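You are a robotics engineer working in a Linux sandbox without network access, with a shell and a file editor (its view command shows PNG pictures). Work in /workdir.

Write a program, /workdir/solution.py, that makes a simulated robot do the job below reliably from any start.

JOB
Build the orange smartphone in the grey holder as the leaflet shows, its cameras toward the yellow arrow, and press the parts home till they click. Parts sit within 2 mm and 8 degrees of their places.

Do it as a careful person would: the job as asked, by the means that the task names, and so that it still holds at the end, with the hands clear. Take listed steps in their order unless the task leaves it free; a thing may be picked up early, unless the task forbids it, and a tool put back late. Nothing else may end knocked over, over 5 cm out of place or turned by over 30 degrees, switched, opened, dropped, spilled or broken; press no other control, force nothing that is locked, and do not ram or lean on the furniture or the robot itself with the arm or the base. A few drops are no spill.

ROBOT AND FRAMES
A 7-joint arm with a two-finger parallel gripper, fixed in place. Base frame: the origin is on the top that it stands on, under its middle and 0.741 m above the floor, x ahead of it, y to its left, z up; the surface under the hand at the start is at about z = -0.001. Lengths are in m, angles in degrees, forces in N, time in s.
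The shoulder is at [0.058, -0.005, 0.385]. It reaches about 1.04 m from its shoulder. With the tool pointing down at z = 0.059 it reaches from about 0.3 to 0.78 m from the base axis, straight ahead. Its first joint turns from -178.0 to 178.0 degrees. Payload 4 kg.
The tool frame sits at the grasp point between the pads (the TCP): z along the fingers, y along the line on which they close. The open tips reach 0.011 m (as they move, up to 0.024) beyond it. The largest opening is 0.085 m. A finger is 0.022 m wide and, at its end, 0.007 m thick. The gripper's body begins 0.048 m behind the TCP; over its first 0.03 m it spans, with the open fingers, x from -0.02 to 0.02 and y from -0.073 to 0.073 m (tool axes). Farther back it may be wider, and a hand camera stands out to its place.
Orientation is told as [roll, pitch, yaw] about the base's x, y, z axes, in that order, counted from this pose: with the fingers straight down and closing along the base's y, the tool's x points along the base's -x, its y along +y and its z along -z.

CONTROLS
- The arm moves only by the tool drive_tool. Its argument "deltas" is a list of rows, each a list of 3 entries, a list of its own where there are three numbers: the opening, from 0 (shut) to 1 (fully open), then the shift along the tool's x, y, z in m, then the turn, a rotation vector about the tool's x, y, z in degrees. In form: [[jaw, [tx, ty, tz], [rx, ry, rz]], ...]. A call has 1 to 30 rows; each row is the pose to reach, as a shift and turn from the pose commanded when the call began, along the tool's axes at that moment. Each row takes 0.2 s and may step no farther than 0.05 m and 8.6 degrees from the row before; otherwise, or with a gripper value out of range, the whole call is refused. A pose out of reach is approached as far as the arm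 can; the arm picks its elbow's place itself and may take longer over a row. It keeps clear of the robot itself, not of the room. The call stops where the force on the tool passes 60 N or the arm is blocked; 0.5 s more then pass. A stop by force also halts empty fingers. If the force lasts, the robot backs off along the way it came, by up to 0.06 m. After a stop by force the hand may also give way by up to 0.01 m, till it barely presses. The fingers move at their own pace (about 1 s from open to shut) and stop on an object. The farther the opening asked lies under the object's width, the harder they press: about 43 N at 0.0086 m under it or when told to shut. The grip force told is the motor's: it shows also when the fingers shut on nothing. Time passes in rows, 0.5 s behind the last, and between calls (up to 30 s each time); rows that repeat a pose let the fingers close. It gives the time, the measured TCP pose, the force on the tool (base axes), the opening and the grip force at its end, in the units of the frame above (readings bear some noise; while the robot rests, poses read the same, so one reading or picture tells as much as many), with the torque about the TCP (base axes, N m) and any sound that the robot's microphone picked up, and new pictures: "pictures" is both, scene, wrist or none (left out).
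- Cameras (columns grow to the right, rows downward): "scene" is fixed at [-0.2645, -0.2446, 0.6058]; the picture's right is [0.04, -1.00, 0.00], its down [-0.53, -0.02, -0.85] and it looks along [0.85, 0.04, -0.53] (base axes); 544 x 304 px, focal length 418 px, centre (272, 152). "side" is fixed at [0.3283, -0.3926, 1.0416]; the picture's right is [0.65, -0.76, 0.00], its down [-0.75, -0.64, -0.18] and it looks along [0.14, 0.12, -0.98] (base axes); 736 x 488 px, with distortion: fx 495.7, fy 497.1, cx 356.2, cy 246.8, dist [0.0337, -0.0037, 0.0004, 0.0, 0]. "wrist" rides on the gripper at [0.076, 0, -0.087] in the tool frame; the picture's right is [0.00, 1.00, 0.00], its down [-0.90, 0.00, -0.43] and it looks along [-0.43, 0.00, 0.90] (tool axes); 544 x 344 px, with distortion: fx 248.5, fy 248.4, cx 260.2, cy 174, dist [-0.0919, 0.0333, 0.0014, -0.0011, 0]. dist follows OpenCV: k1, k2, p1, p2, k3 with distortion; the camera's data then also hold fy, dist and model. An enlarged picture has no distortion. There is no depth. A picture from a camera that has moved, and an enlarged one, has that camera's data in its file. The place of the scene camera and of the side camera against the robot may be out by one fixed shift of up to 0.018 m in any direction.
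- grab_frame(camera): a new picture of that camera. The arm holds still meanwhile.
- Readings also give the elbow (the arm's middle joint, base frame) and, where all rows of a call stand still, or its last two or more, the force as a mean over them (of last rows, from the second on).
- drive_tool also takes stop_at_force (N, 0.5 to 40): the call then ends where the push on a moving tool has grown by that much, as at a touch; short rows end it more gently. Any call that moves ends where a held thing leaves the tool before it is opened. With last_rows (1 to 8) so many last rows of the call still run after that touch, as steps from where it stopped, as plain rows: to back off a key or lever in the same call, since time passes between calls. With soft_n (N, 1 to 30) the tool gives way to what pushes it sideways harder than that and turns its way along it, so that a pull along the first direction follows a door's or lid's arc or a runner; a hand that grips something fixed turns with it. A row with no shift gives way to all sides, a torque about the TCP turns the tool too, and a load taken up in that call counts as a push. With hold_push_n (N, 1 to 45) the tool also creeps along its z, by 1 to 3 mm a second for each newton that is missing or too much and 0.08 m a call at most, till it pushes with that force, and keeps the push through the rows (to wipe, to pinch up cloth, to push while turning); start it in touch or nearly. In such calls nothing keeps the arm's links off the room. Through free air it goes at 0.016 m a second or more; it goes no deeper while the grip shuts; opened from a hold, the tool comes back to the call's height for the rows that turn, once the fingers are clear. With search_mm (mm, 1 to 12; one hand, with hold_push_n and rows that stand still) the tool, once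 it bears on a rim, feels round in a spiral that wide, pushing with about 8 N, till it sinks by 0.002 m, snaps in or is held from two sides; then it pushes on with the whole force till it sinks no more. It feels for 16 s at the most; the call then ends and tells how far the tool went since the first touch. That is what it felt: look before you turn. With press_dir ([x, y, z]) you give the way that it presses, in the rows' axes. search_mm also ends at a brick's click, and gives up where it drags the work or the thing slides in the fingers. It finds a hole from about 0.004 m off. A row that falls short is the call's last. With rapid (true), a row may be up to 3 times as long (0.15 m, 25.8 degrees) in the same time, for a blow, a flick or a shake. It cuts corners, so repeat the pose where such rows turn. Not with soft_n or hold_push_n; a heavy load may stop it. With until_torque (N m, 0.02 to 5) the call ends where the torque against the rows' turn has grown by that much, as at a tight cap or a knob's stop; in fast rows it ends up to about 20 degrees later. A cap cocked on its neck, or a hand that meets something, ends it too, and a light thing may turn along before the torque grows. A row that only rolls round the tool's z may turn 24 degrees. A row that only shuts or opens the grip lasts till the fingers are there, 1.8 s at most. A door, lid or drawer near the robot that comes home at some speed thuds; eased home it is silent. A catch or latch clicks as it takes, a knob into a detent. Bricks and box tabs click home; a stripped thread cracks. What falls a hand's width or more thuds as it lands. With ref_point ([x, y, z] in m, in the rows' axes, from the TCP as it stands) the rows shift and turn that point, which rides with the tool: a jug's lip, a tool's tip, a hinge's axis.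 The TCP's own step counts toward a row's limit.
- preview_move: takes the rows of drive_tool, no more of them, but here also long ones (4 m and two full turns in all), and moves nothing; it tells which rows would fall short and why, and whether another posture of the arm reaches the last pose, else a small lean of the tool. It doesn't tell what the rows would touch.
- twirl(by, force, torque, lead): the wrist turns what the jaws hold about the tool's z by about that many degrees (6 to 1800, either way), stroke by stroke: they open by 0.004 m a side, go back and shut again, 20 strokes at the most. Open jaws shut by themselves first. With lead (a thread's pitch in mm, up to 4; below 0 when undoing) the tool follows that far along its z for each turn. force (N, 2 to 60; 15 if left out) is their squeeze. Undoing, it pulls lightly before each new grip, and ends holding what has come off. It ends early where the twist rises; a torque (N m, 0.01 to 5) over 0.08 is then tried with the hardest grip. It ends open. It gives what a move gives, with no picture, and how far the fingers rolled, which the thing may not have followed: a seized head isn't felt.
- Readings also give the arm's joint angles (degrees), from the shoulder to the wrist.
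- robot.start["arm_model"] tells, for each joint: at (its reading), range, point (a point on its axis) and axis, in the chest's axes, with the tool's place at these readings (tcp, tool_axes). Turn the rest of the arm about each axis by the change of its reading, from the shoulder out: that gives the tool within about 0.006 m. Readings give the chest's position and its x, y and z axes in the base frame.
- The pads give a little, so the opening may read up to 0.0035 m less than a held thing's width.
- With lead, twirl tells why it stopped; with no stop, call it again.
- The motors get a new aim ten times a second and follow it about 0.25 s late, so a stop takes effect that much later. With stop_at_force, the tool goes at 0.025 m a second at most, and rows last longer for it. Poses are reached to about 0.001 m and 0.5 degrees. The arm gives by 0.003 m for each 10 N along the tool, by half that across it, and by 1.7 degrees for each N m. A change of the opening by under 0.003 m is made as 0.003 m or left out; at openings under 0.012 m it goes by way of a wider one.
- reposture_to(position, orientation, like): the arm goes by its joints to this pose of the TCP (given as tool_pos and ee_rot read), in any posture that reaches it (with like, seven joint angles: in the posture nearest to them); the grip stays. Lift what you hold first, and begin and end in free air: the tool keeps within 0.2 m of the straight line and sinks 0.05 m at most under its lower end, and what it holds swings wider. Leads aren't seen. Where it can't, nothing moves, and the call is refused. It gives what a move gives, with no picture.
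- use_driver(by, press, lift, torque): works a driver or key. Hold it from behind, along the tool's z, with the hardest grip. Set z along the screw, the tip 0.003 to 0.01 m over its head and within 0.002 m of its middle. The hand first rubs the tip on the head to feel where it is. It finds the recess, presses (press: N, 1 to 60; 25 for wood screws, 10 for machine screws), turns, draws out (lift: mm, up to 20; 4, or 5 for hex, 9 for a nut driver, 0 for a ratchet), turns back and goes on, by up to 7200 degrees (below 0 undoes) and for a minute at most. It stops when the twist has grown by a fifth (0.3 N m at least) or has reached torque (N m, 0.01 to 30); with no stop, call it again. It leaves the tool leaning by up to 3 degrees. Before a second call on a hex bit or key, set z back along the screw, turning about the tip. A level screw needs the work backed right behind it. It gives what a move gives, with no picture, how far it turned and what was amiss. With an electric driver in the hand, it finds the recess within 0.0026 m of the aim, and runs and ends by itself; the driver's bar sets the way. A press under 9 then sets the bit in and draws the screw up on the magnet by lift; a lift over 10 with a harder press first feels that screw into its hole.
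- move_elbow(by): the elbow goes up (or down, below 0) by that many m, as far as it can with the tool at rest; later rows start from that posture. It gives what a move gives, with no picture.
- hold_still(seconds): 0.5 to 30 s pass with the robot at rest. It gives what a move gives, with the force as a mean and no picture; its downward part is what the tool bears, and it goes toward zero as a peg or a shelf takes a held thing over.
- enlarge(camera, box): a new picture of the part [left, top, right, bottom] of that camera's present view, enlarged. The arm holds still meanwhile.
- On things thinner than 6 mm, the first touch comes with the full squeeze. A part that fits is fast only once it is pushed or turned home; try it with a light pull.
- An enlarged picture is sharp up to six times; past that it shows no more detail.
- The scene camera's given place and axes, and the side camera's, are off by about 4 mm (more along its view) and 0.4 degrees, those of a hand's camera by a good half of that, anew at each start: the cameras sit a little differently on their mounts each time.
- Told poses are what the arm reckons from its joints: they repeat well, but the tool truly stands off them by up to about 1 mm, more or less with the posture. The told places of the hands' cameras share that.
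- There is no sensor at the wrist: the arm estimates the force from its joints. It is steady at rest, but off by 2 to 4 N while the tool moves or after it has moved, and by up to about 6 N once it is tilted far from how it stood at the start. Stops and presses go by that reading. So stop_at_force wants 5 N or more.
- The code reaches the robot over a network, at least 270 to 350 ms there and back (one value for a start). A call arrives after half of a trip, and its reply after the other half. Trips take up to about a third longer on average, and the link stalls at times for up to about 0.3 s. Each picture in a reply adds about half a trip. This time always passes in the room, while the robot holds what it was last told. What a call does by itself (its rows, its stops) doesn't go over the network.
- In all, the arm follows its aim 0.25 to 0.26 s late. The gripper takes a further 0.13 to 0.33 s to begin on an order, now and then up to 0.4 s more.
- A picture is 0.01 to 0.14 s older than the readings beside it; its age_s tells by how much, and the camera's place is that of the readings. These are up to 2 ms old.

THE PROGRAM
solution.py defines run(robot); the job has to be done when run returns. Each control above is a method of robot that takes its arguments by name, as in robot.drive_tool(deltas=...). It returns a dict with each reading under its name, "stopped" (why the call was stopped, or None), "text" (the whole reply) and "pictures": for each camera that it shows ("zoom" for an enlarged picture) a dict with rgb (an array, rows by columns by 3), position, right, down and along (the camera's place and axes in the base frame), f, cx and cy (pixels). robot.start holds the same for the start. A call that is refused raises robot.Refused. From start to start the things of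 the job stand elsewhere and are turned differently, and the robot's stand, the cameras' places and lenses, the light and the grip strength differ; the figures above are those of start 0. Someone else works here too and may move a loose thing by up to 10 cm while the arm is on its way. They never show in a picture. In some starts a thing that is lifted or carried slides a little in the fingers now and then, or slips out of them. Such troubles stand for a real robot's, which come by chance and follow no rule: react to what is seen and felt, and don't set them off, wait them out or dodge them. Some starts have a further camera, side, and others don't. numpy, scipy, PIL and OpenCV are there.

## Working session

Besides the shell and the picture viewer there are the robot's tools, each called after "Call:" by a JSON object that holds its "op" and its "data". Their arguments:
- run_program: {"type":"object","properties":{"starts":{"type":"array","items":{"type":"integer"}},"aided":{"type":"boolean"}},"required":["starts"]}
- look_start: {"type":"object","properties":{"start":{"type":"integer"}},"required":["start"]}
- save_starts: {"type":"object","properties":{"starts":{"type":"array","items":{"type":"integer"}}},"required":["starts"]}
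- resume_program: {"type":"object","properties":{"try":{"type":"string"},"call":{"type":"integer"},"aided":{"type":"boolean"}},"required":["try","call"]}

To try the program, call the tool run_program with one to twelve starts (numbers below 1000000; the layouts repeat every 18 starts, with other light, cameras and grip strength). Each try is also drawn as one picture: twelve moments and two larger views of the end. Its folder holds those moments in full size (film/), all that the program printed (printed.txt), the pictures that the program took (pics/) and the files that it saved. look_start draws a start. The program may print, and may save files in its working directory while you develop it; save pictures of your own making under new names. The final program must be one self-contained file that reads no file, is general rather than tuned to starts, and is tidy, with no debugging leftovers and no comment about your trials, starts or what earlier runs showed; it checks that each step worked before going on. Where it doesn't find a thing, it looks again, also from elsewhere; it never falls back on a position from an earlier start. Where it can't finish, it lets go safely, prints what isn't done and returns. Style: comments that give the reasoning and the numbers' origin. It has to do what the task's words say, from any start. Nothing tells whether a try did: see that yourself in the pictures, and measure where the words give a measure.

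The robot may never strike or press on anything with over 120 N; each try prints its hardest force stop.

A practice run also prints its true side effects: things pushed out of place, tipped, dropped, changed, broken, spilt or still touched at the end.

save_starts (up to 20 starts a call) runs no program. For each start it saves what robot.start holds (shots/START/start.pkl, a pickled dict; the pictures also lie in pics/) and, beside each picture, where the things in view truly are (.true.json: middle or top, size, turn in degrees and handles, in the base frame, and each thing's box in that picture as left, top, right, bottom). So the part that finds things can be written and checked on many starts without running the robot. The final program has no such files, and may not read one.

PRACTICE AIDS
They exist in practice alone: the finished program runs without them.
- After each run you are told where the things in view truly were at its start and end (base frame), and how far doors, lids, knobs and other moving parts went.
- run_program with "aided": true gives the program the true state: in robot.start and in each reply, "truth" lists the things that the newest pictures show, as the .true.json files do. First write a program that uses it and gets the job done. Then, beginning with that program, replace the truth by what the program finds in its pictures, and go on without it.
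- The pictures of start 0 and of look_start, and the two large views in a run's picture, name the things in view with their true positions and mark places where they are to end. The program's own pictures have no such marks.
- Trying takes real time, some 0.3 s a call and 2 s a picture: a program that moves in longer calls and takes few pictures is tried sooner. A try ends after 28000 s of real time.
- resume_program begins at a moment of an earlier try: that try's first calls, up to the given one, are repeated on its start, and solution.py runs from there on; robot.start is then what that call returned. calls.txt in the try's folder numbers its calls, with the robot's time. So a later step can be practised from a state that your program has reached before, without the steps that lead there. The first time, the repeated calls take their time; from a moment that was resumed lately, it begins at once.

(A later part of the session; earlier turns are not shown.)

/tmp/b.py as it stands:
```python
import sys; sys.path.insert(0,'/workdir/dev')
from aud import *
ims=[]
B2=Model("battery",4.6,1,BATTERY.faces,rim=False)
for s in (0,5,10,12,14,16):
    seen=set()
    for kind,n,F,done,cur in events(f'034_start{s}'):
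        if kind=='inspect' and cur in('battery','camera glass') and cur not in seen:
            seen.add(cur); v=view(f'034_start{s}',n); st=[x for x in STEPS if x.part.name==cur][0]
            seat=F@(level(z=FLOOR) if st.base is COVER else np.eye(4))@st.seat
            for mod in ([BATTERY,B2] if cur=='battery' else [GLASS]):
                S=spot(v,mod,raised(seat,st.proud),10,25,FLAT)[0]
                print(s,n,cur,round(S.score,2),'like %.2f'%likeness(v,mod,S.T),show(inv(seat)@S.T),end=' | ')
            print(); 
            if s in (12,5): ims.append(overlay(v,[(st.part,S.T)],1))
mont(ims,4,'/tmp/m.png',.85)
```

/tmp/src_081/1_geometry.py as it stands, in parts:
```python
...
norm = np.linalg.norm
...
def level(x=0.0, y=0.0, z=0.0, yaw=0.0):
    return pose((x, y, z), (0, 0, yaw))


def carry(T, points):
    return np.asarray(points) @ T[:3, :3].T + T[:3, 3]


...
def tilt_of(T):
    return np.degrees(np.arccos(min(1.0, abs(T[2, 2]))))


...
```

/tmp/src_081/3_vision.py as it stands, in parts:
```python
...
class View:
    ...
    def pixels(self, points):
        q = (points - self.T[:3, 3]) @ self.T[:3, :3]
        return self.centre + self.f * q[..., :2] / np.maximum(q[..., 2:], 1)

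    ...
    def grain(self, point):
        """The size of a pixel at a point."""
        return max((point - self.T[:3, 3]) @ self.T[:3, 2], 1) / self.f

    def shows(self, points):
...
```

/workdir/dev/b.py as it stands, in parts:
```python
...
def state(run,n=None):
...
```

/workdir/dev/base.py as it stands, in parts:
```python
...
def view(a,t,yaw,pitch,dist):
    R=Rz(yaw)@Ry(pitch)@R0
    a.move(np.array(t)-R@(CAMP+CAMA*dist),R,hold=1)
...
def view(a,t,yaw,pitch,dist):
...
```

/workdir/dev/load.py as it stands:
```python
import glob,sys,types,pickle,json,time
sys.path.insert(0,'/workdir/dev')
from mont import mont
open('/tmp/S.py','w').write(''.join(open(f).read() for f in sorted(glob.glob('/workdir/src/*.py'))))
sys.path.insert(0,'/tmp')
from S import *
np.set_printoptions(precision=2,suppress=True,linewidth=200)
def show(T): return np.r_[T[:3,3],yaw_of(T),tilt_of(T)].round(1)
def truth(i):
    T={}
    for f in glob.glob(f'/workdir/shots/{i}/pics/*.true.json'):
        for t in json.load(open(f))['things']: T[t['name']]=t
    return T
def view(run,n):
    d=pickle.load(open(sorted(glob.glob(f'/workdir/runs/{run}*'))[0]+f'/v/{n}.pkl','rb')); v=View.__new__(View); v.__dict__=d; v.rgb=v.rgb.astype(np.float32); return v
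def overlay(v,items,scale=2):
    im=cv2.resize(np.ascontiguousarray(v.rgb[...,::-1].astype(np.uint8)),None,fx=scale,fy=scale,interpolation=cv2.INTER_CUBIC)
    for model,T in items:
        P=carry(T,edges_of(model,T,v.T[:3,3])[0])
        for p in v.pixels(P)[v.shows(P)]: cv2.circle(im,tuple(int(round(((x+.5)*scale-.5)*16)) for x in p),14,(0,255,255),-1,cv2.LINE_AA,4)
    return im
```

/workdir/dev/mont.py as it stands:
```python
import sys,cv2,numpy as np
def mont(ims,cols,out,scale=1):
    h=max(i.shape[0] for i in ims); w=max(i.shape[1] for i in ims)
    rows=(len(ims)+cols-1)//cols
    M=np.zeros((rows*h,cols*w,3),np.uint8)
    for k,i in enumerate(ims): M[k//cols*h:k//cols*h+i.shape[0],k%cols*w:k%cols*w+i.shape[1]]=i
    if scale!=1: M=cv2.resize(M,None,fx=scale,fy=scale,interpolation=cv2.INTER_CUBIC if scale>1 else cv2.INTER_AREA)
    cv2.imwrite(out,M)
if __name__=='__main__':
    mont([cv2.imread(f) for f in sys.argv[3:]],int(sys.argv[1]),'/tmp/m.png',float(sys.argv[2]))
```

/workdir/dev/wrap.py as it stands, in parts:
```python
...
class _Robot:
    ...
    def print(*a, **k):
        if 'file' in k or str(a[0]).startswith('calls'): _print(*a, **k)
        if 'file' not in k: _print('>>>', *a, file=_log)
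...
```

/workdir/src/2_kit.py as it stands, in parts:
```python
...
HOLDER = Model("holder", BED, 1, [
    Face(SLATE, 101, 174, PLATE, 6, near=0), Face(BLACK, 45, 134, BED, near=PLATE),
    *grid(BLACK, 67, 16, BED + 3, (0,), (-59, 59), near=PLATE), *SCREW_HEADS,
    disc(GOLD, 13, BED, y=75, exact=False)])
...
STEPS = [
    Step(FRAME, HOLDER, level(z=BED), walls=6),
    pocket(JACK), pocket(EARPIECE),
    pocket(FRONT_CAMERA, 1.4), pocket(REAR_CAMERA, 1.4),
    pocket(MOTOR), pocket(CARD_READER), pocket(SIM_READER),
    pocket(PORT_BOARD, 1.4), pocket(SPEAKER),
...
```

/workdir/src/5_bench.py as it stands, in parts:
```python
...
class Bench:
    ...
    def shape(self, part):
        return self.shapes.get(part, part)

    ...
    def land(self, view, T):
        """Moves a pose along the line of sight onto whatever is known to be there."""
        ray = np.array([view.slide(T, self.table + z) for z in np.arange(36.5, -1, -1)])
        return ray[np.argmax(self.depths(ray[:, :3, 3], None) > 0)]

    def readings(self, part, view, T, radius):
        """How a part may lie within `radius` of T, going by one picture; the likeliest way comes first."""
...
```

```bash
cd /workdir; cat dev/b.py; cat dev/x17.py; cat dev/build.sh; ls dev
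```

```text
from load import *
import re
def state(run,n=None):
    fs=sorted(glob.glob(f'/workdir/runs/{run}/state/*.pkl'),key=lambda f:int(f.split('/')[-1][:-4]))
    d=pickle.load(open(f'/workdir/runs/{run}/state/{n}.pkl' if n else fs[0],'rb'))
    d['start'] = pickle.load(open(d['dir'] + '/state/start.pk', 'rb')); d['over'] = [pickle.load(open(d['dir'] + f'/state/over{j}.pk', 'rb')) for j in range(d['nover'])]
    M={m.name:m for m in [HOLDER]+[x.part for x in STEPS]}
    s=Job(types.SimpleNamespace(start=d['start'])); s.arm.mount,s.bench.table=d['mount'],d['table']
    s.bench.stands,s.bench.last=({M[k]:b for k,b in d[f].items()} for f in('stands','last'))
    s.at.update({M[k]:T for k,T in d['at'].items()}); s.bench.mats=np.unpackbits(d['mats'])[:s.bench.mats.size].reshape(s.bench.mats.shape)-.5
    s.built=[STEPS[k] for k in d['built']]; s.bench.fallen={M[k] for k in d['fallen']}
    s.bench.shapes={M[k]:([M[k]]+M[k].overturned)[j] for k,j in d['shapes'].items()}; s.bench.mirages=[(M[k],T) for k,T in d['mirages']]; s.arm.T,s.arm.joints,s.tried=d['T'],d['joints'],d['tried']
    for vd,a in d['over']:
        v=View.__new__(View); v.__dict__=vd; s.bench.overviews.append((v,a))
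    return s

_whole = run
def run(robot):
    import os
    n = os.getcwd().split('start')[-1]
    if n not in CFG.get('groups', {}): return _whole(robot)
    job = Job(robot); job.prepare()
    name, *args = CFG['groups'][n]
    globals()['x_' + name](job, *args)
    job.withdraw()

def step_of(name): return next(x for x in STEPS if name in x.part.name)

def x_swing(job):
    step = step_of('cover')
    dbg('RES ======', 'cover', 'call', _N[0])
    for k in range(3):
        if job.attempt(job.pick, step): break
    job.lay_aside()

def x_grip(job, name, variants, rounds):
    """variants: (squeeze, bear, lean)"""
    arm, bench, step = job.arm, job.bench, step_of(name); part = step.part
    job.pick(step); job.lay_aside(); grip0 = arm.grip; res = {}
    for sq, bear in variants * rounds:
        if os.path.exists('/workdir/STOP'): break
        def grip(o):
            if job.hold and o < job.hold.grip.width - 5:
                if bear: arm.rise(-bear)
                o = job.hold.grip.width - sq
            grip0(o)
        arm.grip = grip; job.tried.clear()
        try:
            job.pick(step); o = arm.opening; f = arm.squeeze
            T = arm.T; arm.move(arm.within_reach(T @ level(60))); arm.move(T); arm.drive([arm.T] * 20)
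            if job.hold.direct: job.check_hold(arm.look(carry(arm.T @ job.hold.T, part.corners(24))))
            r = 'ok%.0fN%.1f' % (f, (job.hold.T - job.hold.taken)[2, 3]) if arm.holds() else 'lost'
            arm.move(raised(T, -35)); arm.touch(25); job.let_go()
        except Trouble as t:
            r = f'{_N[0]}!' + ('miss' if 'missed' in str(t) else 'left' if 'left the' in str(t) else str(t)[20:75] if 'limit' in str(t) else str(t)[-20:]); print(t)
            with contextlib.suppress(Trouble): job.recover()
        res.setdefault((sq, bear), []).append(r); dbg('SEQ', sq, bear, r)
    for k, v in res.items(): dbg('TEST', name, k, *v)

def x_plate(job, names, xs):
    arm, bench = job.arm, job.bench
    while not job.built: job.attempt(job.fit_part, STEPS[0])
    rng = np.random.default_rng(int(os.getcwd().split('start')[-1]))
    for name, x in zip(names, itertools.cycle(xs)):
        step = step_of(name); dbg('RES ======', 'DROP ' + name, 'call', _N[0])
        if not job.attempt(job.pick, step): continue
        there = level(*carry(job.at[HOLDER], (x, rng.uniform(-35, 35), 0))[:2], arm.T[2, 3], yaw_of(arm.T) + rng.uniform(-25, 25)) @ DOWN
        job.travel(there); w = job.hold.grip.width
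        bench.lose(step.part, arm.T @ job.hold.T); job.hold = None; arm.grip(w + 6)
        for k in range(7):
            job.attempt(job.fit_part, step)
            if step in job.built: break

def x_guide(job, names):
    arm, bench = job.arm, job.bench
    while not job.built: job.attempt(job.fit_part, STEPS[0])
    let = job.let_go
    for name, heights in names:
        step = step_of(name)
        def let_go():
            T0 = arm.T; seat = job.seat(step); h0 = (T0 @ job.hold.T)[2, 3] - seat[2, 3]; out = []
            for h in heights if apart(T0, seat) < 40 else ():
                base = raised(T0, h - h0); P = []
                arm.drive([raised(base, 2)] * 2 + [base])
                for s in (1, -1, 1, -1):
                    there = pose(seat[:3, 0] * 2.0 * s) @ base; there[2, 3] = arm.T[2, 3]; there[:3, :3] = arm.T[:3, :3]
                    arm.drive(line(arm.T, there, 1)); P.append(carry(inv(seat), tpose(FRAME)[0][:3, 3])[0])
                out.append('%.1f:%.1f' % ((arm.T @ job.hold.T)[2, 3] - seat[2, 3], (P[0] - P[1] + P[2] - P[3]) / 2))
            dbg('TEST', name, *out)
            job.let_go = let; arm.rise(10); job.locate(FRAME, arm.look(carry(job.at[FRAME], FRAME.corners(3)))) if step.part is not COVER and step.base is not COVER else 0; job.place(step)
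        job.let_go = let_go
        for k in range(4):
            job.attempt(job.fit_part, step)
            if step in job.built: break

def x_jack(job, names, offsets):
    arm, bench = job.arm, job.bench
    jack = step_of('jack'); seat0 = jack.seat
    while not job.built: job.attempt(job.fit_part, STEPS[0])
    for dx, dy, yaw in offsets:
        if jack in job.built: job.built.remove(jack)
        jack.seat = level(dx, dy, 0.5) @ seat0 @ level(yaw=yaw)
        ok = job.attempt(lambda: (job.pick(jack), job.place(jack)))
        jack.seat = seat0; dbg('TEST before', dx, dy, yaw, tdev(jack)); job.attempt(job.seat_part, jack); dbg('TEST after', _N[0], jack in job.built, tdev(jack))
        for k in range(5):
            if jack in job.built: break
            job.attempt(job.fit_part, jack)

def x_code(job, name):
    arm, bench = job.arm, job.bench
    exec(open('/workdir/dev/' + name).read(), dict(globals(), job=job, arm=arm, bench=bench))

def toss(job, step, rng, where=None):
    """takes a part and lets it fall tilted somewhere"""
    global LEANS
    arm, bench, part = job.arm, job.bench, step.part
    keep = LEANS; LEANS = [35, 30, 25, 16, 0]
    try: job.pick(step)
    finally: LEANS = keep
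    where = where or rng.choice(['plate', 'holder', 'near', 'near', 'home'])
    home = arm.T[:3, 3].copy()
    for k in range(400):
        p = {'plate': lambda: carry(job.at[HOLDER], (rng.choice([-40, 40]), rng.uniform(-80, 80), 0)),
             'holder': lambda: carry(job.at[HOLDER], (rng.uniform(-30, 30), rng.uniform(-80, 80), 0)),
             'near': lambda: carry(job.at[HOLDER], (rng.uniform(-150, 150), rng.uniform(-150, 80), 0)),
             'home': lambda: home + (*rng.uniform(-40, 40, 2), 0)}[where if k < 300 else 'near']()
        H = arm.upright(*p[:2], bench.table + (42 if apart(level(*p), job.at[HOLDER]) < 130 else 26) + part.size.max() / 3, rng.uniform(-120, 120)) @ DOWN @ Grip(0, np.eye(4), 0, rng.uniform(-50, -25), 0).T
        if job.reaches(H) and bench.roomy(H, None): break
    arm.travel(H, bench.table + CARRY + 15)
    T = arm.T @ job.hold.T; arm.grip(job.hold.grip.width + 12); job.hold = None; bench.lose(part, T); arm.rise(30)
    return T

def x_data(job, names):
    arm, bench, rng = job.arm, job.bench, np.random.default_rng()
    job.attempt(job.fit_part, STEPS[0]); index = []
    for name in names:
        if os.path.exists('/workdir/STOP'): break
        step = step_of(name); part = step.part
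        dbg('RES ======', part.name, 'call', _N[0])
        try:
            T = toss(job, step, rng)
            bench.oversee(T[:3, 3]); P = tpose(part)[0]; dbg('TRUE', TRUTH[tname(part)], 'from', show(T))
            arm.look(carry(P, part.corners(16))); ns = [_N[0]]
            for tw in rng.uniform(-120, -20), rng.uniform(20, 120):
                arm.jaw = 45; job.travel(arm.within_reach(arm.upright(*P[:2, 3], bench.table + CARRY, tw))) if apart(P, T) < 60 else None
                arm.look(carry(P, part.corners(16))); ns.append(_N[0])
            index.append((part.name, ns, TRUTH[tname(part)], T, {m.name: T for m, T in job.at.items()}, {m.name: b for m, b in bench.stands.items()})); pickle.dump(index, open('index.pk', 'wb'))
        except Trouble as t:
            print(t)
            with contextlib.suppress(Trouble): job.recover()
#!/bin/bash
# build.sh final | dev [extra.py]
cd /workdir
if [ "$1" = final ]; then cat src/*.py > solution.py; else cat src/*.py $2 dev/wrap.py > solution.py; fi
python3 -m py_compile solution.py && wc -l solution.py
b.py
base.py
build.sh
cfg.json
close.py
conf.py
crops.py
e1.py
e2.py
e3.py
e4.py
hand.py
hb.py
jolt.py
l.sh
land.py
load.py
masks.py
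mont.py
pair1.txt
pair2.txt
pair3.txt
pair4.txt
pair5.txt
pair6.txt
pair7.txt
pb.py
recon.py
reg.py
resid.py
s.py
slips.py
sub.py
sv.py
t.py
v.sh
vis.py
w.sh
wrap.py
x0.py
x1.py
x10.py
x11.py
x12.py
x13.py
x17.py
x2.py
x3.py
x4.py
x5.py
x6.py
x7.py
x8.py
x9.py
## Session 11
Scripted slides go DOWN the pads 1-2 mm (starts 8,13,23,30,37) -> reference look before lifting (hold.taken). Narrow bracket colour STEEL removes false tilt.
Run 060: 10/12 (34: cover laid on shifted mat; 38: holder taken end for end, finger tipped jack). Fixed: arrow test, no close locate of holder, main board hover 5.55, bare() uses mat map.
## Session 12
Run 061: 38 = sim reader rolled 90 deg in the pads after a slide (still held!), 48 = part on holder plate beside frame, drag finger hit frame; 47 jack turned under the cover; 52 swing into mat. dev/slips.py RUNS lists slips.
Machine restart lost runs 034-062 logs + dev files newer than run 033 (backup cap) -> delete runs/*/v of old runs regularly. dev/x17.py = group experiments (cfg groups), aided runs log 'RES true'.
```

```bash
cd /workdir; cat dev/load.py; cat dev/wrap.py
```

```text
import glob,sys,types,pickle,json,time
sys.path.insert(0,'/workdir/dev')
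from mont import mont
open('/tmp/S.py','w').write(''.join(open(f).read() for f in sorted(glob.glob('/workdir/src/*.py'))))
sys.path.insert(0,'/tmp')
from S import *
np.set_printoptions(precision=2,suppress=True,linewidth=200)
def show(T): return np.r_[T[:3,3],yaw_of(T),tilt_of(T)].round(1)
def truth(i):
    T={}
    for f in glob.glob(f'/workdir/shots/{i}/pics/*.true.json'):
        for t in json.load(open(f))['things']: T[t['name']]=t
    return T
def view(run,n):
    d=pickle.load(open(sorted(glob.glob(f'/workdir/runs/{run}*'))[0]+f'/v/{n}.pkl','rb')); v=View.__new__(View); v.__dict__=d; v.rgb=v.rgb.astype(np.float32); return v
def overlay(v,items,scale=2):
    im=cv2.resize(np.ascontiguousarray(v.rgb[...,::-1].astype(np.uint8)),None,fx=scale,fy=scale,interpolation=cv2.INTER_CUBIC)
    for model,T in items:
        P=carry(T,edges_of(model,T,v.T[:3,3])[0])
        for p in v.pixels(P)[v.shows(P)]: cv2.circle(im,tuple(int(round(((x+.5)*scale-.5)*16)) for x in p),14,(0,255,255),-1,cv2.LINE_AA,4)
    return im

# ---- DEV WRAPPER
import pickle, sys, time, traceback, os
np.set_printoptions(precision=2, suppress=True, linewidth=200)
_log = open('log.txt', 'w', buffering=1); _N = [0]; TRUTH = {}
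def show(T): return str(np.r_[T[:3, 3], yaw_of(T), tilt_of(T)].round(2).tolist())
def dbg(*a): print('   #', *a, file=_log)
class _Robot:
    def __init__(s, r):
        s._r = r; s.start = r.start; s.Refused = r.Refused
        for t in r.start.get('truth') or []: TRUTH[t['name']] = t
    def __getattr__(s, n):
        def call(**k):
            _N[0] += 1
            if _N[0] > CFG.get('calls', 9e9) or time.time() - _T0 > CFG.get('real', 9e9): raise SystemExit('limit')
            who = '<'.join(f.name for f in traceback.extract_stack()[::-1][1:8] if f.name not in ('command', '_drive2', '_pick2', '_drive4'))
            try: r = getattr(s._r, n)(**k)
            except s.Refused as e: print(_N[0], n, who, 'REFUSED', e, file=_log); raise
            for t in r.get('truth') or []: TRUTH[t['name']] = t
            try: watch(r.get('truth') or [])
            except Exception as e: dbg('watch', repr(e))
            o = {a: b for a, b in k.items() if a not in ('deltas', 'camera', 'position', 'orientation', 'like')}
            if 'tool_pos' in r:
                extra = {a: b for a, b in r.items() if a not in s.start and a not in ('truth', 'pictures') and 'mean' not in a and 'joints allow' not in a and 'stopped' not in a}
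                odd = [l for l in r['text'].split('\n') if l.split(':')[0] not in r and not l.startswith('stopped')]
                if odd: extra['TEXT'] = odd
                print(_N[0], who, len(k.get('deltas', [])), o or '', 't', r['time'], (np.array(r['tool_pos']) * 1000).round(1).tolist(), r['ee_rot'], 'F', r['contact_force'], 'o', round(r['opening'] * 1000, 1), r['gripper_force'],
                      np.round(r['joint angles']).astype(int).tolist() if 'travel' in who else '', (r['stopped'] or '')[11:50], extra or '', file=_log)
            else: print(_N[0], who, o, file=_log)
            return r
        return call
os.makedirs('v', exist_ok=True)
_look = Arm.look
def _look2(s, *a, **k):
    v = _look(s, *a, **k); v.n = _N[0]; v.tool = s.T; v.truth = dict(TRUTH)
    d = dict(v.__dict__); d['rgb'] = np.clip(v.rgb + .5, 0, 255).astype(np.uint8); pickle.dump(d, open(f'v/{v.n}.pkl', 'wb'))
    return v
Arm.look = _look2
def draw(v, model, T):
    if not hasattr(v, 'im'): v.im = np.ascontiguousarray(np.clip(v.rgb[..., ::-1], 0, 255).astype(np.uint8))
    P = carry(T, edges_of(model, T, v.T[:3, 3])[0])
    for p in v.pixels(P)[v.shows(P)]: cv2.circle(v.im, tuple(int(round(x * 16)) for x in p), 10, (0, 255, 255), -1, cv2.LINE_AA, 4)
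    cv2.putText(v.im, str(getattr(v, 'n', 0)), (4, 18), 0, .6, (255, 0, 255), 2); cv2.imwrite(f'v/{getattr(v, "n", 0)}.jpg', v.im)
_fit = fit
def fit(model, views, T, *a, **k):
    R, share = _fit(model, views, T, *a, **k)
    who = traceback.extract_stack()[-2].name
    if who not in ('spot', '<genexpr>', 'shows_face'):
        dbg('fit', who, model.name, [getattr(v, 'n', 0) for v in views], show(R), 'd', (inv(T) @ R)[:3, 3], turn_of(inv(T) @ R), 'share %.2f' % share)
        for v in views: draw(v, model, R)
    return R, share
_spot = spot
def spot(view, model, *a, **k):
    t = time.process_time(); S = _spot(view, model, *a, **k)
    if S and S[0].score > .25 and not any(f.name in ("survey", "find_holder", "search", "readings", "audit") for f in traceback.extract_stack()): dbg('spot', model.name, getattr(view, 'n', 0), [(round(float(s.score), 2), show(s.T)) for s in S[:2]], '%.1fs' % (time.process_time() - t)); draw(view, model, S[0].T)
    return S
def _wrap(cls, name, after):
    f = getattr(cls, name)
    def g(s, *a, **k):
        r = f(s, *a, **k); after(s, r, *a); return r
    setattr(cls, name, g)
_wrap(Job, 'plan', lambda s, h, step: dbg('RES plan', step.part.name, ([step.part] + step.part.overturned).index(s.bench.shape(step.part)), show(s.at[step.part]), h and ('w', h.grip.width, 'yaw', round(yaw_of(h.grip.T)), 'shift', round(float(h.grip.shift), 1), 'lean', h.grip.lean, 'foot 0', 'turn', 0 if h.direct else f'tip{h.release:.0f}', 'doubts', int(s.bench.doubts(s.at[step.part] @ h.grip.T)))))
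_wrap(Job, 'inspect', lambda s, m, step: dbg('RES inspect', _N[0], step.part.name, show(inv(s.seat(step)) @ s.at[step.part])))
_loc = Job.locate
def _loc2(s, base, view):
    T = s.at[base]; _loc(s, base, view); d = inv(T) @ s.at[base]; draw(view, base, s.at[base])
    dbg('fit locate', base.name, [view.n], show(s.at[base]), 'd', show(d))
    if norm(d[:2, 3]) > .7 and base is not HOLDER: dbg('RES shift %.1f' % norm(d[:2, 3]))
Job.locate = _loc2
_wrap(Job, 'nudge', lambda s, m, step: dbg('RES nudge', _N[0]))
_wrap(Job, 'feel', lambda s, z, T, d: dbg('RES feel', _N[0], 'z %.2f off %.2f' % (z, z - T[2, 3])))
_wrap(Job, 'check_hold', lambda s, r, v: dbg('RES hold', v.n, (s.hold.grip.T @ s.hold.T)[:3, 3], turn_of(s.hold.grip.T @ s.hold.T), 'o %.1f' % s.arm.opening))
_wrap(Job, 'check_hold', lambda s, r, v: abs((s.hold.T - s.hold.taken)[:3, 3]).max() > .3 and dbg('RES slide', v.n, (s.hold.T - s.hold.taken)[:3, 3].round(1)))
_wrap(Bench, 'search', lambda s, r, p: dbg('RES search', _N[0], show(s.at[p]), 'cpu %.0f' % time.process_time()))
_wrap(Bench, 'examine', lambda s, r, p: dbg('RES examine', r.n, ([p] + p.overturned).index(s.shape(p)), show(s.at[p])))
_wrap(Bench, 'readings', lambda s, r, p, v, *a: (dbg('readings', v.n, [(round(float(x.score), 2), ([p] + p.overturned).index(x.shape), show(x.T)) for x in r[:2]]), r and draw(v, r[0].shape, r[0].T)))
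_wrap(Job, 'drag_out', lambda s, r, p: dbg('RES drag'))
_wrap(Job, 'swing', lambda s, r, p: dbg('RES swing'))
_wrap(Bench, 'survey', lambda s, r, *a: dbg('RES survey', _N[0], 'missing', [x.name for x in a[0] if x not in s.at], 'cpu %.0f' % time.process_time()))
MODELS = {m.name: m for m in [HOLDER] + [x.part for x in STEPS]}
_fp = Job.fit_part; _ALL = list(STEPS)
def _fp2(s, step):
    os.makedirs('state', exist_ok=True)
    pickle.dump(dict(at={m.name: T for m, T in s.at.items()}, built=[_ALL.index(x) for x in s.built], clicked=[_ALL.index(x) for x in s.clicked], steps=[_ALL.index(x) for x in STEPS], table=s.bench.table, mount=s.arm.mount, jaw=s.arm.jaw, stands={m.name: b for m, b in s.bench.stands.items()}, last={m.name: b for m, b in s.bench.last.items()}, n=_N[0], mats=np.packbits(s.bench.mats > 0), fallen=[m.name for m in s.bench.fallen],
                     dir=os.getcwd(), nover=len(s.bench.overviews), shapes={m.name: ([m] + m.overturned).index(x) for m, x in s.bench.shapes.items()}, mirages=[(m.name, T) for m, T in s.bench.mirages], T=s.arm.T, joints=s.arm.joints, tried=s.tried), open(f'state/{_N[0]}.pkl', 'wb'))
    if not os.path.exists('state/start.pk'): pickle.dump(_START[0], open('state/start.pk', 'wb'))
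    for j, (v, a) in enumerate(s.bench.overviews):
        if not os.path.exists(f'state/over{j}.pk'): pickle.dump(({k: x for k, x in v.__dict__.items() if k not in ('rgb', 'im')}, a), open(f'state/over{j}.pk', 'wb'))
    dbg('RES ======', step.part.name, 'call', _N[0], 'real %.0f' % (time.time() - _T0))
    if os.path.exists('/workdir/STOP') or step.part.name == CFG.get('stop'): raise SystemExit('stop')
    _TRIES[step] = _TRIES.get(step, 0) + 1
    if _TRIES[step] > CFG.get('tries', 99):
        if step.part is FRAME or not CFG.get('skip'): raise SystemExit('tries')
        print('SKIP'); STEPS[:] = [x for x in STEPS if x is not step and x.base is not step.part]; return
    return _fp(s, step)
_TRIES = {}
Job.fit_part = _fp2
_START = [None]; _T0 = time.time()
import json
CFG = json.load(open('/workdir/dev/cfg.json'))
_prep = Job.prepare
def _prep2(s):
    if not _STATE: return _prep(s)
    d = _STATE[0]; s.arm.read(_STATE[1]); s.arm.mount, s.arm.jaw, s.bench.table = d['mount'], d['jaw'], d['table']; s.bench.stands, s.bench.last = ({MODELS[k]: b for k, b in d[f].items()} for f in ('stands', 'last'))
    s.at.update({MODELS[k]: T for k, T in d['at'].items()}); s.built, s.clicked, STEPS[:] = ([_ALL[k] for k in d[f]] for f in ('built', 'clicked', 'steps'))
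    s.bench.mats = np.unpackbits(d['mats'])[:s.bench.mats.size].reshape(s.bench.mats.shape) - .5; s.bench.fallen = {MODELS[k] for k in d['fallen']}
    for vd, a in d['over']:
        v = View.__new__(View); v.__dict__ = vd; s.bench.overviews.append((v, a))
Job.prepare = _prep2
_STATE = []
_run0 = run
def _run(robot):
    if 'wrist' not in robot.start.get('pictures', {}):
        if 'cases' in CFG: CFG.update(min(CFG['cases'], key=lambda c: abs(c['time'] - robot.start['time'])))
        d = pickle.load(open(CFG['state'], 'rb')); d['start'] = pickle.load(open(d['dir'] + '/state/start.pk', 'rb')); d['over'] = [pickle.load(open(d['dir'] + f'/state/over{j}.pk', 'rb')) for j in range(d['nover'])]; _STATE[:] = d, robot.start; robot.start = d['start']; _N[0] = d['n']
    _START[0] = robot.start
    if CFG.get('only'): STEPS[:] = [x for x in STEPS if any(k in x.part.name for k in CFG['only'])]
    _run0(robot)
def run(robot):
    t = time.time()
    global print
    _print = print
    def print(*a, **k):
        if 'file' in k or str(a[0]).startswith('calls'): _print(*a, **k)
        if 'file' not in k: _print('>>>', *a, file=_log)
    try: _run(_Robot(robot))
    except BaseException: print(traceback.format_exc()[-100:]); dbg(traceback.format_exc())
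    print('calls', _N[0], 'real %.0f cpu %.0f' % (time.time() - t, time.process_time()))
import builtins; print = builtins.print
# forced drops for testing the recovery: cfg "drop" = chance per first carry
_rng = np.random.default_rng(); _DROP = [None, set()]
_drive = Arm.drive; _pick = Job.pick
def _pick2(s, step):
    _DROP[0] = None
    if step not in _DROP[1] and _rng.random() < CFG.get('drop', 0):
        _DROP[1].add(step); _DROP[0] = int(_rng.choice([_rng.integers(2, 8), _rng.integers(8, 24), _rng.integers(8, 24), _rng.integers(24, 45)]))
    _pick(s, step)
def _drive2(s, poses, rest=3, **o):
    if _DROP[0] is not None and s.holds() and s.opening > s.jaw + 5 and len(poses) > 1:
        if _DROP[0] < len(poses):
            k, _DROP[0] = _DROP[0], None; dbg('RES drop')
            steps = [inv(s.T) @ T for T in (poses + poses[-1:] * 3)[:k + 4]]
            s.command('drive_tool', True, deltas=[[(s.jaw if j <= k else min(s.opening + 8, OPEN)) / OPEN, (S[:3, 3] / 1000).tolist(), turn_of(S).tolist()] for j, S in enumerate(steps)])
            s.stopped = 'the held thing left the tool'; raise Trouble('forced')
        _DROP[0] -= len(poses)
    _drive(s, poses, rest, **o)
if CFG.get('drop'): Arm.drive = _drive2; Job.pick = _pick2
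# truth watch (aided runs only)
_JOB = []; _ji = Job.__init__; _SEEN = {}
def _ji2(s, r): _ji(s, r); _JOB[:] = [s]
Job.__init__ = _ji2
def tname(part): return next((n for n in TRUTH if all(w in n.split() for w in part.name.split())), None)
def tpose(part):
    t = TRUTH[tname(part)]; return level(*np.multiply(t['centre'][:2], 1000), t['foot_top_z'][0] * 1000, t['yaw']), t.get('tilt', 0)
def tdev(step):
    F = tpose(FRAME)[0]; S = step.seat if step.base is FRAME else next(x for x in _ALL if x.part is step.base).seat @ step.seat
    T, tilt = tpose(step.part); d = inv(F @ S) @ T
    return round(float(norm(d[:2, 3])), 1), round(float(d[2, 3]), 1), round(float(wrap(yaw_of(d), 360 / step.part.folds))) if step.part.folds else 0, tilt
def watch(things):
    if not _JOB or not tname(FRAME): return
    names = {t['name'] for t in things}
    for step in _JOB[0].built:
        if step.part is not FRAME and tname(step.part) in names:
            d = tdev(step); bad = d[0] > 2.2 or abs(d[1]) > 1.2 or abs(d[2]) > 4 or d[3] > 2
            if bad != _SEEN.get(step, False): dbg('RES true', _N[0], step.part.name[:9], 'BAD' if bad else 'ok', d)
            _SEEN[step] = bad
_wd = Job.withdraw
def _wd2(s):
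    if TRUTH and FRAME in s.at and len(s.built) > 1 and not s.hold:
        s.look_down_on(FRAME, s.at[FRAME])
        for y in (-60, 0, 60): s.arm.look(carry(s.at[FRAME], [(0, y, 0)]))
        dbg('RES true end', 'VERDICT', [(x.part.name, tname(x.part) and tdev(x)) for x in s.built if _SEEN.get(x, x.part is not FRAME)])
    _wd(s)
Job.withdraw = _wd2
```

```bash
cd /workdir/dev; python3 - <<'E'
from b import *
import collections
rows=[]
for n in range(89,101):
    run=f'082_start{n}'
    try: idx=pickle.load(open(f'../runs/{run}/index.pk','rb'))
    except Exception as e: print(run,e); continue
    s=state(run)
    for name,ns,tr,T,at,st in idx:
        if n==89 and len(rows)==0: print(tr)
        rows.append((n,name,tr,T,s.bench.table,at))
print(len(rows))
c=collections.defaultdict(list)
for n,name,tr,T,tab,at in rows:
    cen=np.array(tr.get('centre') or tr.get('middle'))*1000
    c[name].append('%d:%s/%d'%(n,tr.get('tilt',0),norm(cen[:2]-T[:2,3])))
for k,v in c.items(): print(k,*v)
E
```

```text
{'name': 'headphone jack', 'centre': [0.49, -0.085, -0.005], 'size': [0.007, 0.014, 0.004], 'yaw': -126.0, 'tilt': 180, 'foot_top_z': [-0.007, -0.003]}
128
headphone jack 89:180/50 90:180/32 91:180/38 92:90/29 93:0/51 94:174/35 95:180/73 96:0/7 97:0/17 98:0/25 99:0/28 100:133/60
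earpiece 89:180/10 90:180/13 91:180/19 92:180/68 93:180/17 94:180/68 95:180/17 96:0/26 97:180/37 98:0/5 99:155/19 100:0/59
front camera 89:90/170 91:180/19 92:180/16 93:0/48 94:0/12 95:90/114 96:0/22 97:180/46 98:0/44 99:180/60 100:0/76
rear camera 89:0/60 90:180/48 91:180/58 92:180/22 93:0/30 94:0/15 95:0/24 96:26/7 97:90/61 99:90/29 100:180/17
vibration motor 89:0/7 90:0/24 91:90/84 92:180/33 93:180/6 94:29/0 95:0/21 96:44/1 97:180/2 98:0/64 99:180/18 100:0/30
memory card reader 89:0/29 90:0/64 91:0/58 92:0/6 93:180/16 94:0/124 95:0/68 96:0/295 97:0/58 98:39/23 99:180/27 100:0/26
sim reader 89:0/8 90:180/17 91:0/8 92:180/8 93:5/16 94:0/38 95:0/93 96:0/269 97:174/29 98:0/56 99:180/14 100:180/17
charging port board 89:0/68 90:10/6 91:37/11 92:27/26 93:0/7 94:0/233 95:28/18 96:0/294 97:0/3 99:169/2 100:0/29
loudspeaker 89:159/62 90:174/66 91:0/1 92:180/7 93:0/28 94:0/59 95:165/81 96:0/142 97:0/51 98:0/31 99:0/9
small shield 89:0/42 90:0/6 91:0/7 92:0/5 93:0/6 94:0/251 95:0/5 96:0/250 97:0/3 98:157/13 99:4/10 100:0/81
large shield 89:0/31 90:0/10 91:0/25 92:139/5 93:0/21 94:0/81 95:0/11 96:0/183 97:0/22 98:0/10 99:23/4 100:13/4
```

```bash
cd /workdir/dev; cat > ev.py <<'E'
"""readings on the tossed-part dataset: ev.py [filter]"""
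from b import *
import multiprocessing as mp, os
cv2.setNumThreads(1)
M={m.name:m for m in [HOLDER]+[x.part for x in STEPS]}
def entries(runs=None):
    out=[]
    for run in sorted(glob.glob('/workdir/runs/*/index.pk')):
        run=run.split('/')[-2]
        for e in pickle.load(open(f'/workdir/runs/{run}/index.pk','rb')): out.append((run,*e))
    return out
@functools.lru_cache(2)
def st(run): return state(run)
def setup(e):
    run,name,ns,tr,T,at,stands=e; s=st(run); b=s.bench
    b.at.clear(); b.at.update({M[k]:v for k,v in at.items()}); b.stands={M[k]:v for k,v in stands.items()}; b.fallen={M[name]}
    P=level(*np.multiply(tr['centre'][:2],1000),tr['foot_top_z'][0]*1000,tr['yaw'])
    return s,b,M[name],P
def one(e):
    run,name,ns,tr=e[:4]; s,b,part,P=setup(e); rng=np.random.default_rng(ns[0]); out=[]
    for j,n in enumerate(ns):
        v=view(run,n)
        if j and v.T[2,3]>300: continue
        G=b.land(v,level(*rng.uniform(-2,2,2))@P@level(yaw=rng.uniform(0,360)))
        R=b.readings(part,v,G,16 if j else 6+part.size.max()/8)
        c=np.multiply(tr['centre'],1000)
        def err(r):
            m=carry(r.T,(0,0,r.shape.height/2)); return norm(v.pixels(m[None])[0]-v.pixels(c[None])[0])*v.grain(c)
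        R=[r for r in R]
        out.append((n,[(round(float(r.score),2),([part]+part.overturned).index(r.shape),round(float(err(r)),1),int(tilt_of(r.T))) for r in R[:6]], float(v.shows(c[None])[0])))
    return run,name,tr.get('tilt',0),round(P[2,3]-b.table),out
def ok(tilt,r):
    sc,k,e,t=r
    if e>3: return 'X'
    if tilt<50: return '.' if k==0 and abs(t-tilt)<14 else 'w'
    if tilt>130: return '.' if k==1 else 'w'
    return '.' if k>1 else 'w'
if __name__=='__main__':
    E=[e for e in entries() if eval(sys.argv[1] if len(sys.argv)>1 else '1',dict(tilt=e[3].get('tilt',0),name=e[1],run=e[0]))]
    with mp.Pool(2) as p: res=p.map(one,E,chunksize=6)
    tot={}
    for run,name,tilt,z,out in res:
        marks=[ok(tilt,R[0]) if R else '-' for n,R,_ in out]
        for j,m in enumerate(marks): tot.setdefault((0 if tilt<3 else 30 if tilt<50 else 90 if tilt<130 else 160 if tilt<178 else 180,min(j,1)),[]).append(m)
        if set(marks)!={'.'}: print(run[9:],name[:12],tilt,'z',z,*[f'{n}{m}{R[0] if R and m!="." else R[0][0] if R else ""}'.replace(' ','') for (n,R,_),m in zip(out,marks)])
    for k in sorted(tot): print(k,''.join(sorted(tot[k])))
E
time python3 ev.py
```

```text
89 front camera 90 z 0 209-
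91 vibration mo 90 z -2 223-
92 front camera 180 z 10 162.0.75 164.0.76 167-
92 large shield 139 z 10 356- 358.0.76 360-
93 headphone ja 0 z 10 197.0.69 199.0.94 201-
93 memory card  180 z 10 318w(0.61,0,0.6,27) 320.0.79 325.0.8
93 charging por 0 z 4 369- 371.0.89 376.0.93
94 vibration mo 29 z 32 269- 271- 273-
94 memory card  0 z 11 290-
94 sim reader 0 z 11 313- 315- 317-
94 charging por 0 z 11 333-
94 loudspeaker 0 z 11 356- 358- 360-
94 small shield 0 z 11 381-
94 large shield 0 z 11 403-
95 small shield 0 z 10 338w(0.48,0,1.5,55) 340- 345.0.69
96 vibration mo 44 z 48 243- 248- 250-
96 memory card  0 z 11 269-
96 sim reader 0 z 11 287-
96 charging por 0 z 11 306-
96 loudspeaker 0 z 11 327-
96 small shield 0 z 11 348-
96 large shield 0 z 11 367-
97 front camera 180 z 10 190.0.52 192.0.7 195-
97 rear camera 90 z 0 218-
97 memory card  0 z 0 265w(0.8,1,2.0,0) 271.0.99 277.0.99
98 loudspeaker 0 z 4 367- 370.0.94 372.0.95
99 earpiece 155 z 0 167.0.59 172.0.77 174-
99 front camera 180 z 0 197-
99 rear camera 90 z 0 221.0.55 224- 227.0.59
99 vibration mo 180 z 26 243.0.8 245.0.8 247X(0.8,1,15.6,5)
99 memory card  180 z 0 266w(0.7,0,1.3,8) 269.0.8 272.0.8
(0, 0) --------------.....................................................ww
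(0, 1) ------................................................................................................
(30, 0) --..........
(30, 1) ----....................
(90, 0) ---...
(90, 1) -...
(160, 0) -.........
(160, 1) --..........
(180, 0) -............................ww
(180, 1) --...................................................X
real	6m27.271s
user	12m4.845s
sys	0m0.534s
```

```bash
cd /workdir; for s in 94 96; do grep -n "====== vibration" -A34 runs/082_start$s/log.txt | cut -c1-230; echo; done
```

```text
332:   # RES ====== vibration motor call 251
333-   # RES plan vibration motor 0 [164.0, -273.58, -0.76, -82.78, 0.0] ('w', 9.9, 'yaw', -90, 'shift', 0.0, 'lean', 0, 'foot 0', 'turn', 0, 'doubts', 0)
334-252 drive<follow<travel<travel<approach<pick 13  t 484.6 [163.3, -274.0, 68.2] [0.0, 0.0, -172.4] F [1.9, 1.0, -0.1] o 40.0 0.1 [-70, 43, 0, 136, 3, 1, 74]  
335-253 look<_look2<examine<g<approach<pick<toss {'box': [215, 147, 307, 205]}
336-   # readings 253 [(1.0, 0, '[165.38, -273.72, 3.71, -82.78, 0.33]'), (1.0, 0, '[165.35, -273.72, 3.66, -82.78, 0.36]')]
337-   # fit examine vibration motor [253] [165.43, -273.7, 3.8, -82.78, 0.01] d [-0.02  0.06  0.1 ] [-0.01 -0.01  0.  ] share 1.00
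338-   # RES examine 253 0 [165.43, -273.7, 3.8, -62.89, 0.0]
339-   # RES plan vibration motor 0 [165.43, -273.7, 3.8, -62.89, 0.0] ('w', 9.9, 'yaw', -90, 'shift', 3.0, 'lean', 0, 'foot 0', 'turn', 0, 'doubts', 0)
340-254 drive<follow<travel<travel<approach<pick 8  t 488.3 [162.6, -275.3, 66.6] [-0.4, -0.3, -153.1] F [0.5, 2.1, -0.8] o 40.3 0.0 [-70, 44, 0, 135, 13, 2, 83]  
341-255 look<_look2<examine<g<approach<pick<toss {'box': [214, 146, 309, 206]}
342-   # readings 255 [(1.0, 0, '[165.14, -274.01, 3.61, -62.89, 0.58]'), (1.0, 0, '[165.14, -274.0, 3.61, -62.89, 0.58]')]
343-   # fit examine vibration motor [255] [165.31, -273.91, 3.92, -62.89, 0.02] d [-0.    0.19  0.31] [-0.02 -0.   -0.  ] share 1.00
344-   # RES examine 255 0 [165.31, -273.91, 3.92, -62.89, 0.0]
345-   # RES plan vibration motor 0 [165.31, -273.91, 3.92, -62.89, 0.0] ('w', 9.9, 'yaw', -90, 'shift', 3.0, 'lean', 0, 'foot 0', 'turn', 0, 'doubts', 0)
346-256 drive<follow<pick<toss<x_data<run 7  t 491.6 [162.7, -275.5, 30.4] [0.1, 0.1, -152.8] F [0.0, 2.0, 0.7] o 15.1 0.1   
347-257 drive<touch<pick<toss<x_data<run 22 {'stop_at_force': 6.0} t 494.9 [163.4, -275.5, 22.4] [0.1, 0.1, -152.7] F [0.0, 1.4, 2.2] o 15.1 0.1  row 12: the force on the tool changed b 
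348-   # fit pick vibration motor [255] [165.97, -273.58, 5.34, -62.88, 0.08] d [ 0.    0.03 -0.  ] [0.08 0.   0.01] share 1.00
349-258 drive<jog<settle<pick<toss<x_data 8  t 497.3 [162.9, -274.5, 28.6] [0.2, 0.1, -152.8] F [-0.3, 1.9, 0.5] o 15.1 0.1   
350-259 drive<grip<pick<toss<x_data<run 1  t 498.9 [162.9, -274.5, 28.6] [0.2, 0.1, -152.8] F [-0.3, 1.8, 0.5] o 11.2 0.1   
351-260 drive<grip<pick<toss<x_data<run 1  t 500.5 [162.9, -274.5, 28.6] [0.2, 0.1, -152.8] F [-0.3, 1.9, 0.6] o 10.1 46.6   
352-261 look<_look2<pick<toss<x_data<run<_run {'box': [184, 159, 342, 259]}
353-   # spot vibration motor 261 [(0.85, '[165.89, -272.91, 5.33, -62.88, 1.06]'), (0.1, '[167.37, -272.13, 5.34, -62.88, 0.26]')] 0.0s
354-   # RES hold 261 [-0.13  0.32  0.02] [ 0.94 -0.01 -0.08] o 10.1
355-   # RES slide 261 [ 0.2 -0.6  0. ]
356-262 drive<pick<toss<x_data<run<_run 9  t 503.7 [162.9, -274.4, 66.7] [0.2, 0.1, -152.8] F [0.5, 1.7, -0.8] o 10.1 47.1   
357-263 drive<follow<travel<toss<x_data<run 21  t 508.8 [255.7, -541.2, 80.8] [0.1, -28.7, 149.4] F [1.3, 3.1, 1.3] o 10.1 47.0 [-58, 77, 18, 38, -1, 90, 35]  
358-264 drive<follow<move<travel<toss<x_data 4  t 510.4 [255.5, -539.6, 50.0] [0.1, -29.2, 149.4] F [0.8, 2.3, 0.4] o 10.1 47.2 [-58, 80, 18, 36, -1, 89, 34]  
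359-265 drive<grip<toss<x_data<run<_run 1  t 511.8 [255.5, -539.7, 50.1] [0.1, -29.2, 149.4] F [0.9, 2.2, 0.4] o 22.4 0.0   
360-266 drive<rise<toss<x_data<run<_run 6  t 513.9 [255.9, -539.9, 80.0] [0.1, -29.2, 149.4] F [0.3, 1.7, -1.2] o 22.4 0.1   
361-267 drive<follow<travel<oversee<x_data<run 24  t 519.5 [247.1, -535.7, 309.8] [0.1, 0.2, -160.6] F [2.0, 1.4, -1.5] o 0.0 34.6 [-70, 39, 2, 68, -1, 73, 91]  
362-268 look<_look2<oversee<x_data<run<_run<run {'box': [0, 0, 544, 344]}
363-   # TRUE {'name': 'vibration motor', 'centre': [0.248, -0.536, 0.03], 'size': [0.01, 0.01, 0.003], 'yaw': -121.0, 'tilt': 29, 'foot_top_z': [0.026, 0.034]} from [248.28, -535.23, 28.05, -120.69, 28.26]
364-269 look<_look2<x_data<run<_run<run<<module> {'box': [215, 83, 306, 141]}
365-270 drive<follow<travel<travel<x_data<run 21  t 526.7 [248.1, -535.5, 66.2] [0.2, -0.2, 77.9] F [-0.2, 1.4, -1.3] o 44.8 0.1 [-56, 60, 27, 80, -32, 47, -9]  
366-271 look<_look2<x_data<run<_run<run<<module> {'box': [198, 156, 328, 238]}

307:   # RES ====== vibration motor call 227
308-   # RES plan vibration motor 0 [431.06, 273.52, -0.36, -124.28, 0.0] ('w', 9.9, 'yaw', 0, 'shift', 0.0, 'lean', 0, 'foot 0', 'turn', 0, 'doubts', 0)
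309-228 drive<follow<travel<travel<approach<pick 12  t 492.5 [430.6, 273.8, 66.9] [-0.2, 0.0, -124.2] F [0.8, -0.7, -0.1] o 40.4 0.0 [38, 50, 3, 104, -5, 27, 24]  
310-229 look<_look2<examine<g<approach<pick<toss {'box': [220, 147, 311, 204]}
311-   # readings 229 [(1.0, 0, '[429.44, 270.58, 3.22, -124.28, 0.09]'), (1.0, 0, '[429.43, 270.56, 3.19, -124.28, 0.12]')]
312-   # fit examine vibration motor [229] [429.45, 270.6, 3.26, -124.28, 0.0] d [-0.03  0.    0.04] [-0. -0. -0.] share 1.00
313-   # RES examine 229 0 [429.45, 270.6, 3.26, -122.39, 0.0]
314-   # RES plan vibration motor 0 [429.45, 270.6, 3.26, -122.39, 0.0] ('w', 9.9, 'yaw', 0, 'shift', 3.0, 'lean', 0, 'foot 0', 'turn', 0, 'doubts', 0)
315-230 drive<follow<pick<toss<x_data<run 7  t 495.9 [427.8, 266.8, 30.2] [-0.1, 0.1, -122.3] F [-0.4, -2.2, -0.9] o 14.4 0.1   
316-231 drive<touch<pick<toss<x_data<run 22 {'stop_at_force': 6.0} t 499.3 [428.0, 267.3, 22.7] [-0.1, 0.1, -122.3] F [-0.8, -1.6, -1.2] o 14.4 0.0  row 12: the force on the tool changed b 
317-   # fit pick vibration motor [229] [430.07, 271.68, 5.62, -122.38, 0.07] d [-0.01 -0.05 -0.  ] [-0.    0.07  0.01] share 1.00
318-232 drive<jog<settle<pick<toss<x_data 8  t 501.8 [428.5, 269.3, 29.0] [-0.1, 0.1, -122.3] F [-1.3, -2.1, -0.7] o 14.4 0.1   
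319-233 drive<grip<pick<toss<x_data<run 1  t 503.3 [428.4, 269.3, 28.9] [-0.1, 0.1, -122.3] F [-1.4, -2.2, -0.7] o 11.2 0.1   
320-234 drive<grip<pick<toss<x_data<run 1  t 504.8 [428.5, 269.3, 28.9] [-0.1, 0.1, -122.3] F [-1.3, -2.0, -0.6] o 10.0 39.1   
321-235 look<_look2<pick<toss<x_data<run<_run {'box': [189, 157, 343, 254]}
322-   # spot vibration motor 235 [(0.67, '[430.07, 271.59, 5.52, -122.38, 1.31]'), (0.03, '[431.35, 274.33, 5.53, -122.38, 0.07]')] 0.0s
323-   # RES hold 235 [ 0.29  0.15 -0.08] [-0.2   1.18 -0.08] o 10.0
324-236 drive<pick<toss<x_data<run<_run 9  t 508.0 [428.1, 269.0, 66.9] [0.1, -0.2, -122.3] F [-0.2, -1.5, -2.2] o 10.0 38.6   
325-237 drive<follow<travel<toss<x_data<run 22  t 513.3 [382.7, 90.1, 81.4] [-0.1, -44.6, -69.8] F [-0.5, -1.2, 0.4] o 10.0 38.9 [71, 61, 30, 118, 23, 31, 38]  
326-238 drive<follow<move<travel<toss<x_data 4  t 514.9 [382.6, 89.6, 64.7] [0.3, -44.3, -70.1] F [-1.4, -1.2, 2.3] o 10.0 38.8 [71, 63, 30, 118, 22, 29, 37]  
327-239 drive<grip<toss<x_data<run<_run 1  t 516.4 [382.6, 89.6, 64.7] [0.3, -44.3, -70.1] F [-1.4, -1.1, 2.3] o 22.4 0.1   
328-240 drive<rise<toss<x_data<run<_run 7  t 518.7 [382.5, 90.4, 94.6] [0.3, -44.3, -70.1] F [-0.7, -1.6, 1.0] o 22.4 0.1   
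329-241 drive<follow<travel<oversee<x_data<run 21  t 523.8 [387.8, 76.5, 310.4] [0.0, 0.1, -76.5] F [0.0, -0.5, 0.9] o 0.0 28.2 [41, 11, 34, 115, -8, 56, 100]  
330-242 look<_look2<oversee<x_data<run<_run<run {'box': [0, 0, 544, 344]}
331-   # TRUE {'name': 'vibration motor', 'centre': [0.387, 0.077, 0.047], 'size': [0.01, 0.01, 0.003], 'yaw': -70.0, 'tilt': 44, 'foot_top_z': [0.043, 0.052]} from [387.74, 76.17, 46.06, -70.08, 43.12]
332-243 look<_look2<x_data<run<_run<run<<module> {'box': [216, 85, 306, 143]}
333-244 drive<follow<travel<travel<x_data<run 26  t 531.8 [387.4, 75.6, 66.5] [0.2, 0.1, 116.7] F [0.0, -0.3, -0.4] o 44.8 0.0 [44, 52, 44, 129, -78, 34, -2]  
334-245 drive<follow<reposture<travel<travel<x_data 11  t 534.9 [385.6, 76.0, 360.1] [0.2, 0.1, 116.7] F [-0.7, -2.0, -0.1] o 44.8 0.1 [80, 22, 89, 110, -23, 71, -47]  
335-246 reposture<travel<travel<x_data<run<_run<run 0  t 541.1 [386.9, 77.3, 360.1] [0.2, 0.1, 117.0] F [-0.3, -1.2, -0.5] o 44.8 0.0 [-12, 9, -29, 107, 5, 65, -82]  
336-247 drive<follow<move<travel<travel<x_data 11  t 544.2 [387.9, 77.8, 66.7] [-0.2, -0.1, 117.0] F [0.2, -0.6, -0.8] o 44.8 0.0 [9, 44, -6, 128, 28, 9, -104]  
337-248 look<_look2<x_data<run<_run<run<<module> {'box': [209, 172, 331, 249]}
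338-249 drive<follow<travel<travel<x_data<run 22  t 550.0 [386.9, 76.8, 67.3] [-0.1, -0.1, -111.1] F [0.8, -2.9, -0.7] o 44.8 0.0 [-10, 50, -32, 127, 73, 26, -14]  
339-250 look<_look2<x_data<run<_run<run<<module> {'box': [188, 160, 341, 257]}
340-   # RES ====== memory card reader call 250
341-   # RES plan memory card reader 0 [502.41, 281.93, 2.32, -122.33, 0.0] ('w', 14, 'yaw', 0, 'shift', 5.5, 'lean', 0, 'foot 0', 'turn', 0, 'doubts', 0)
```

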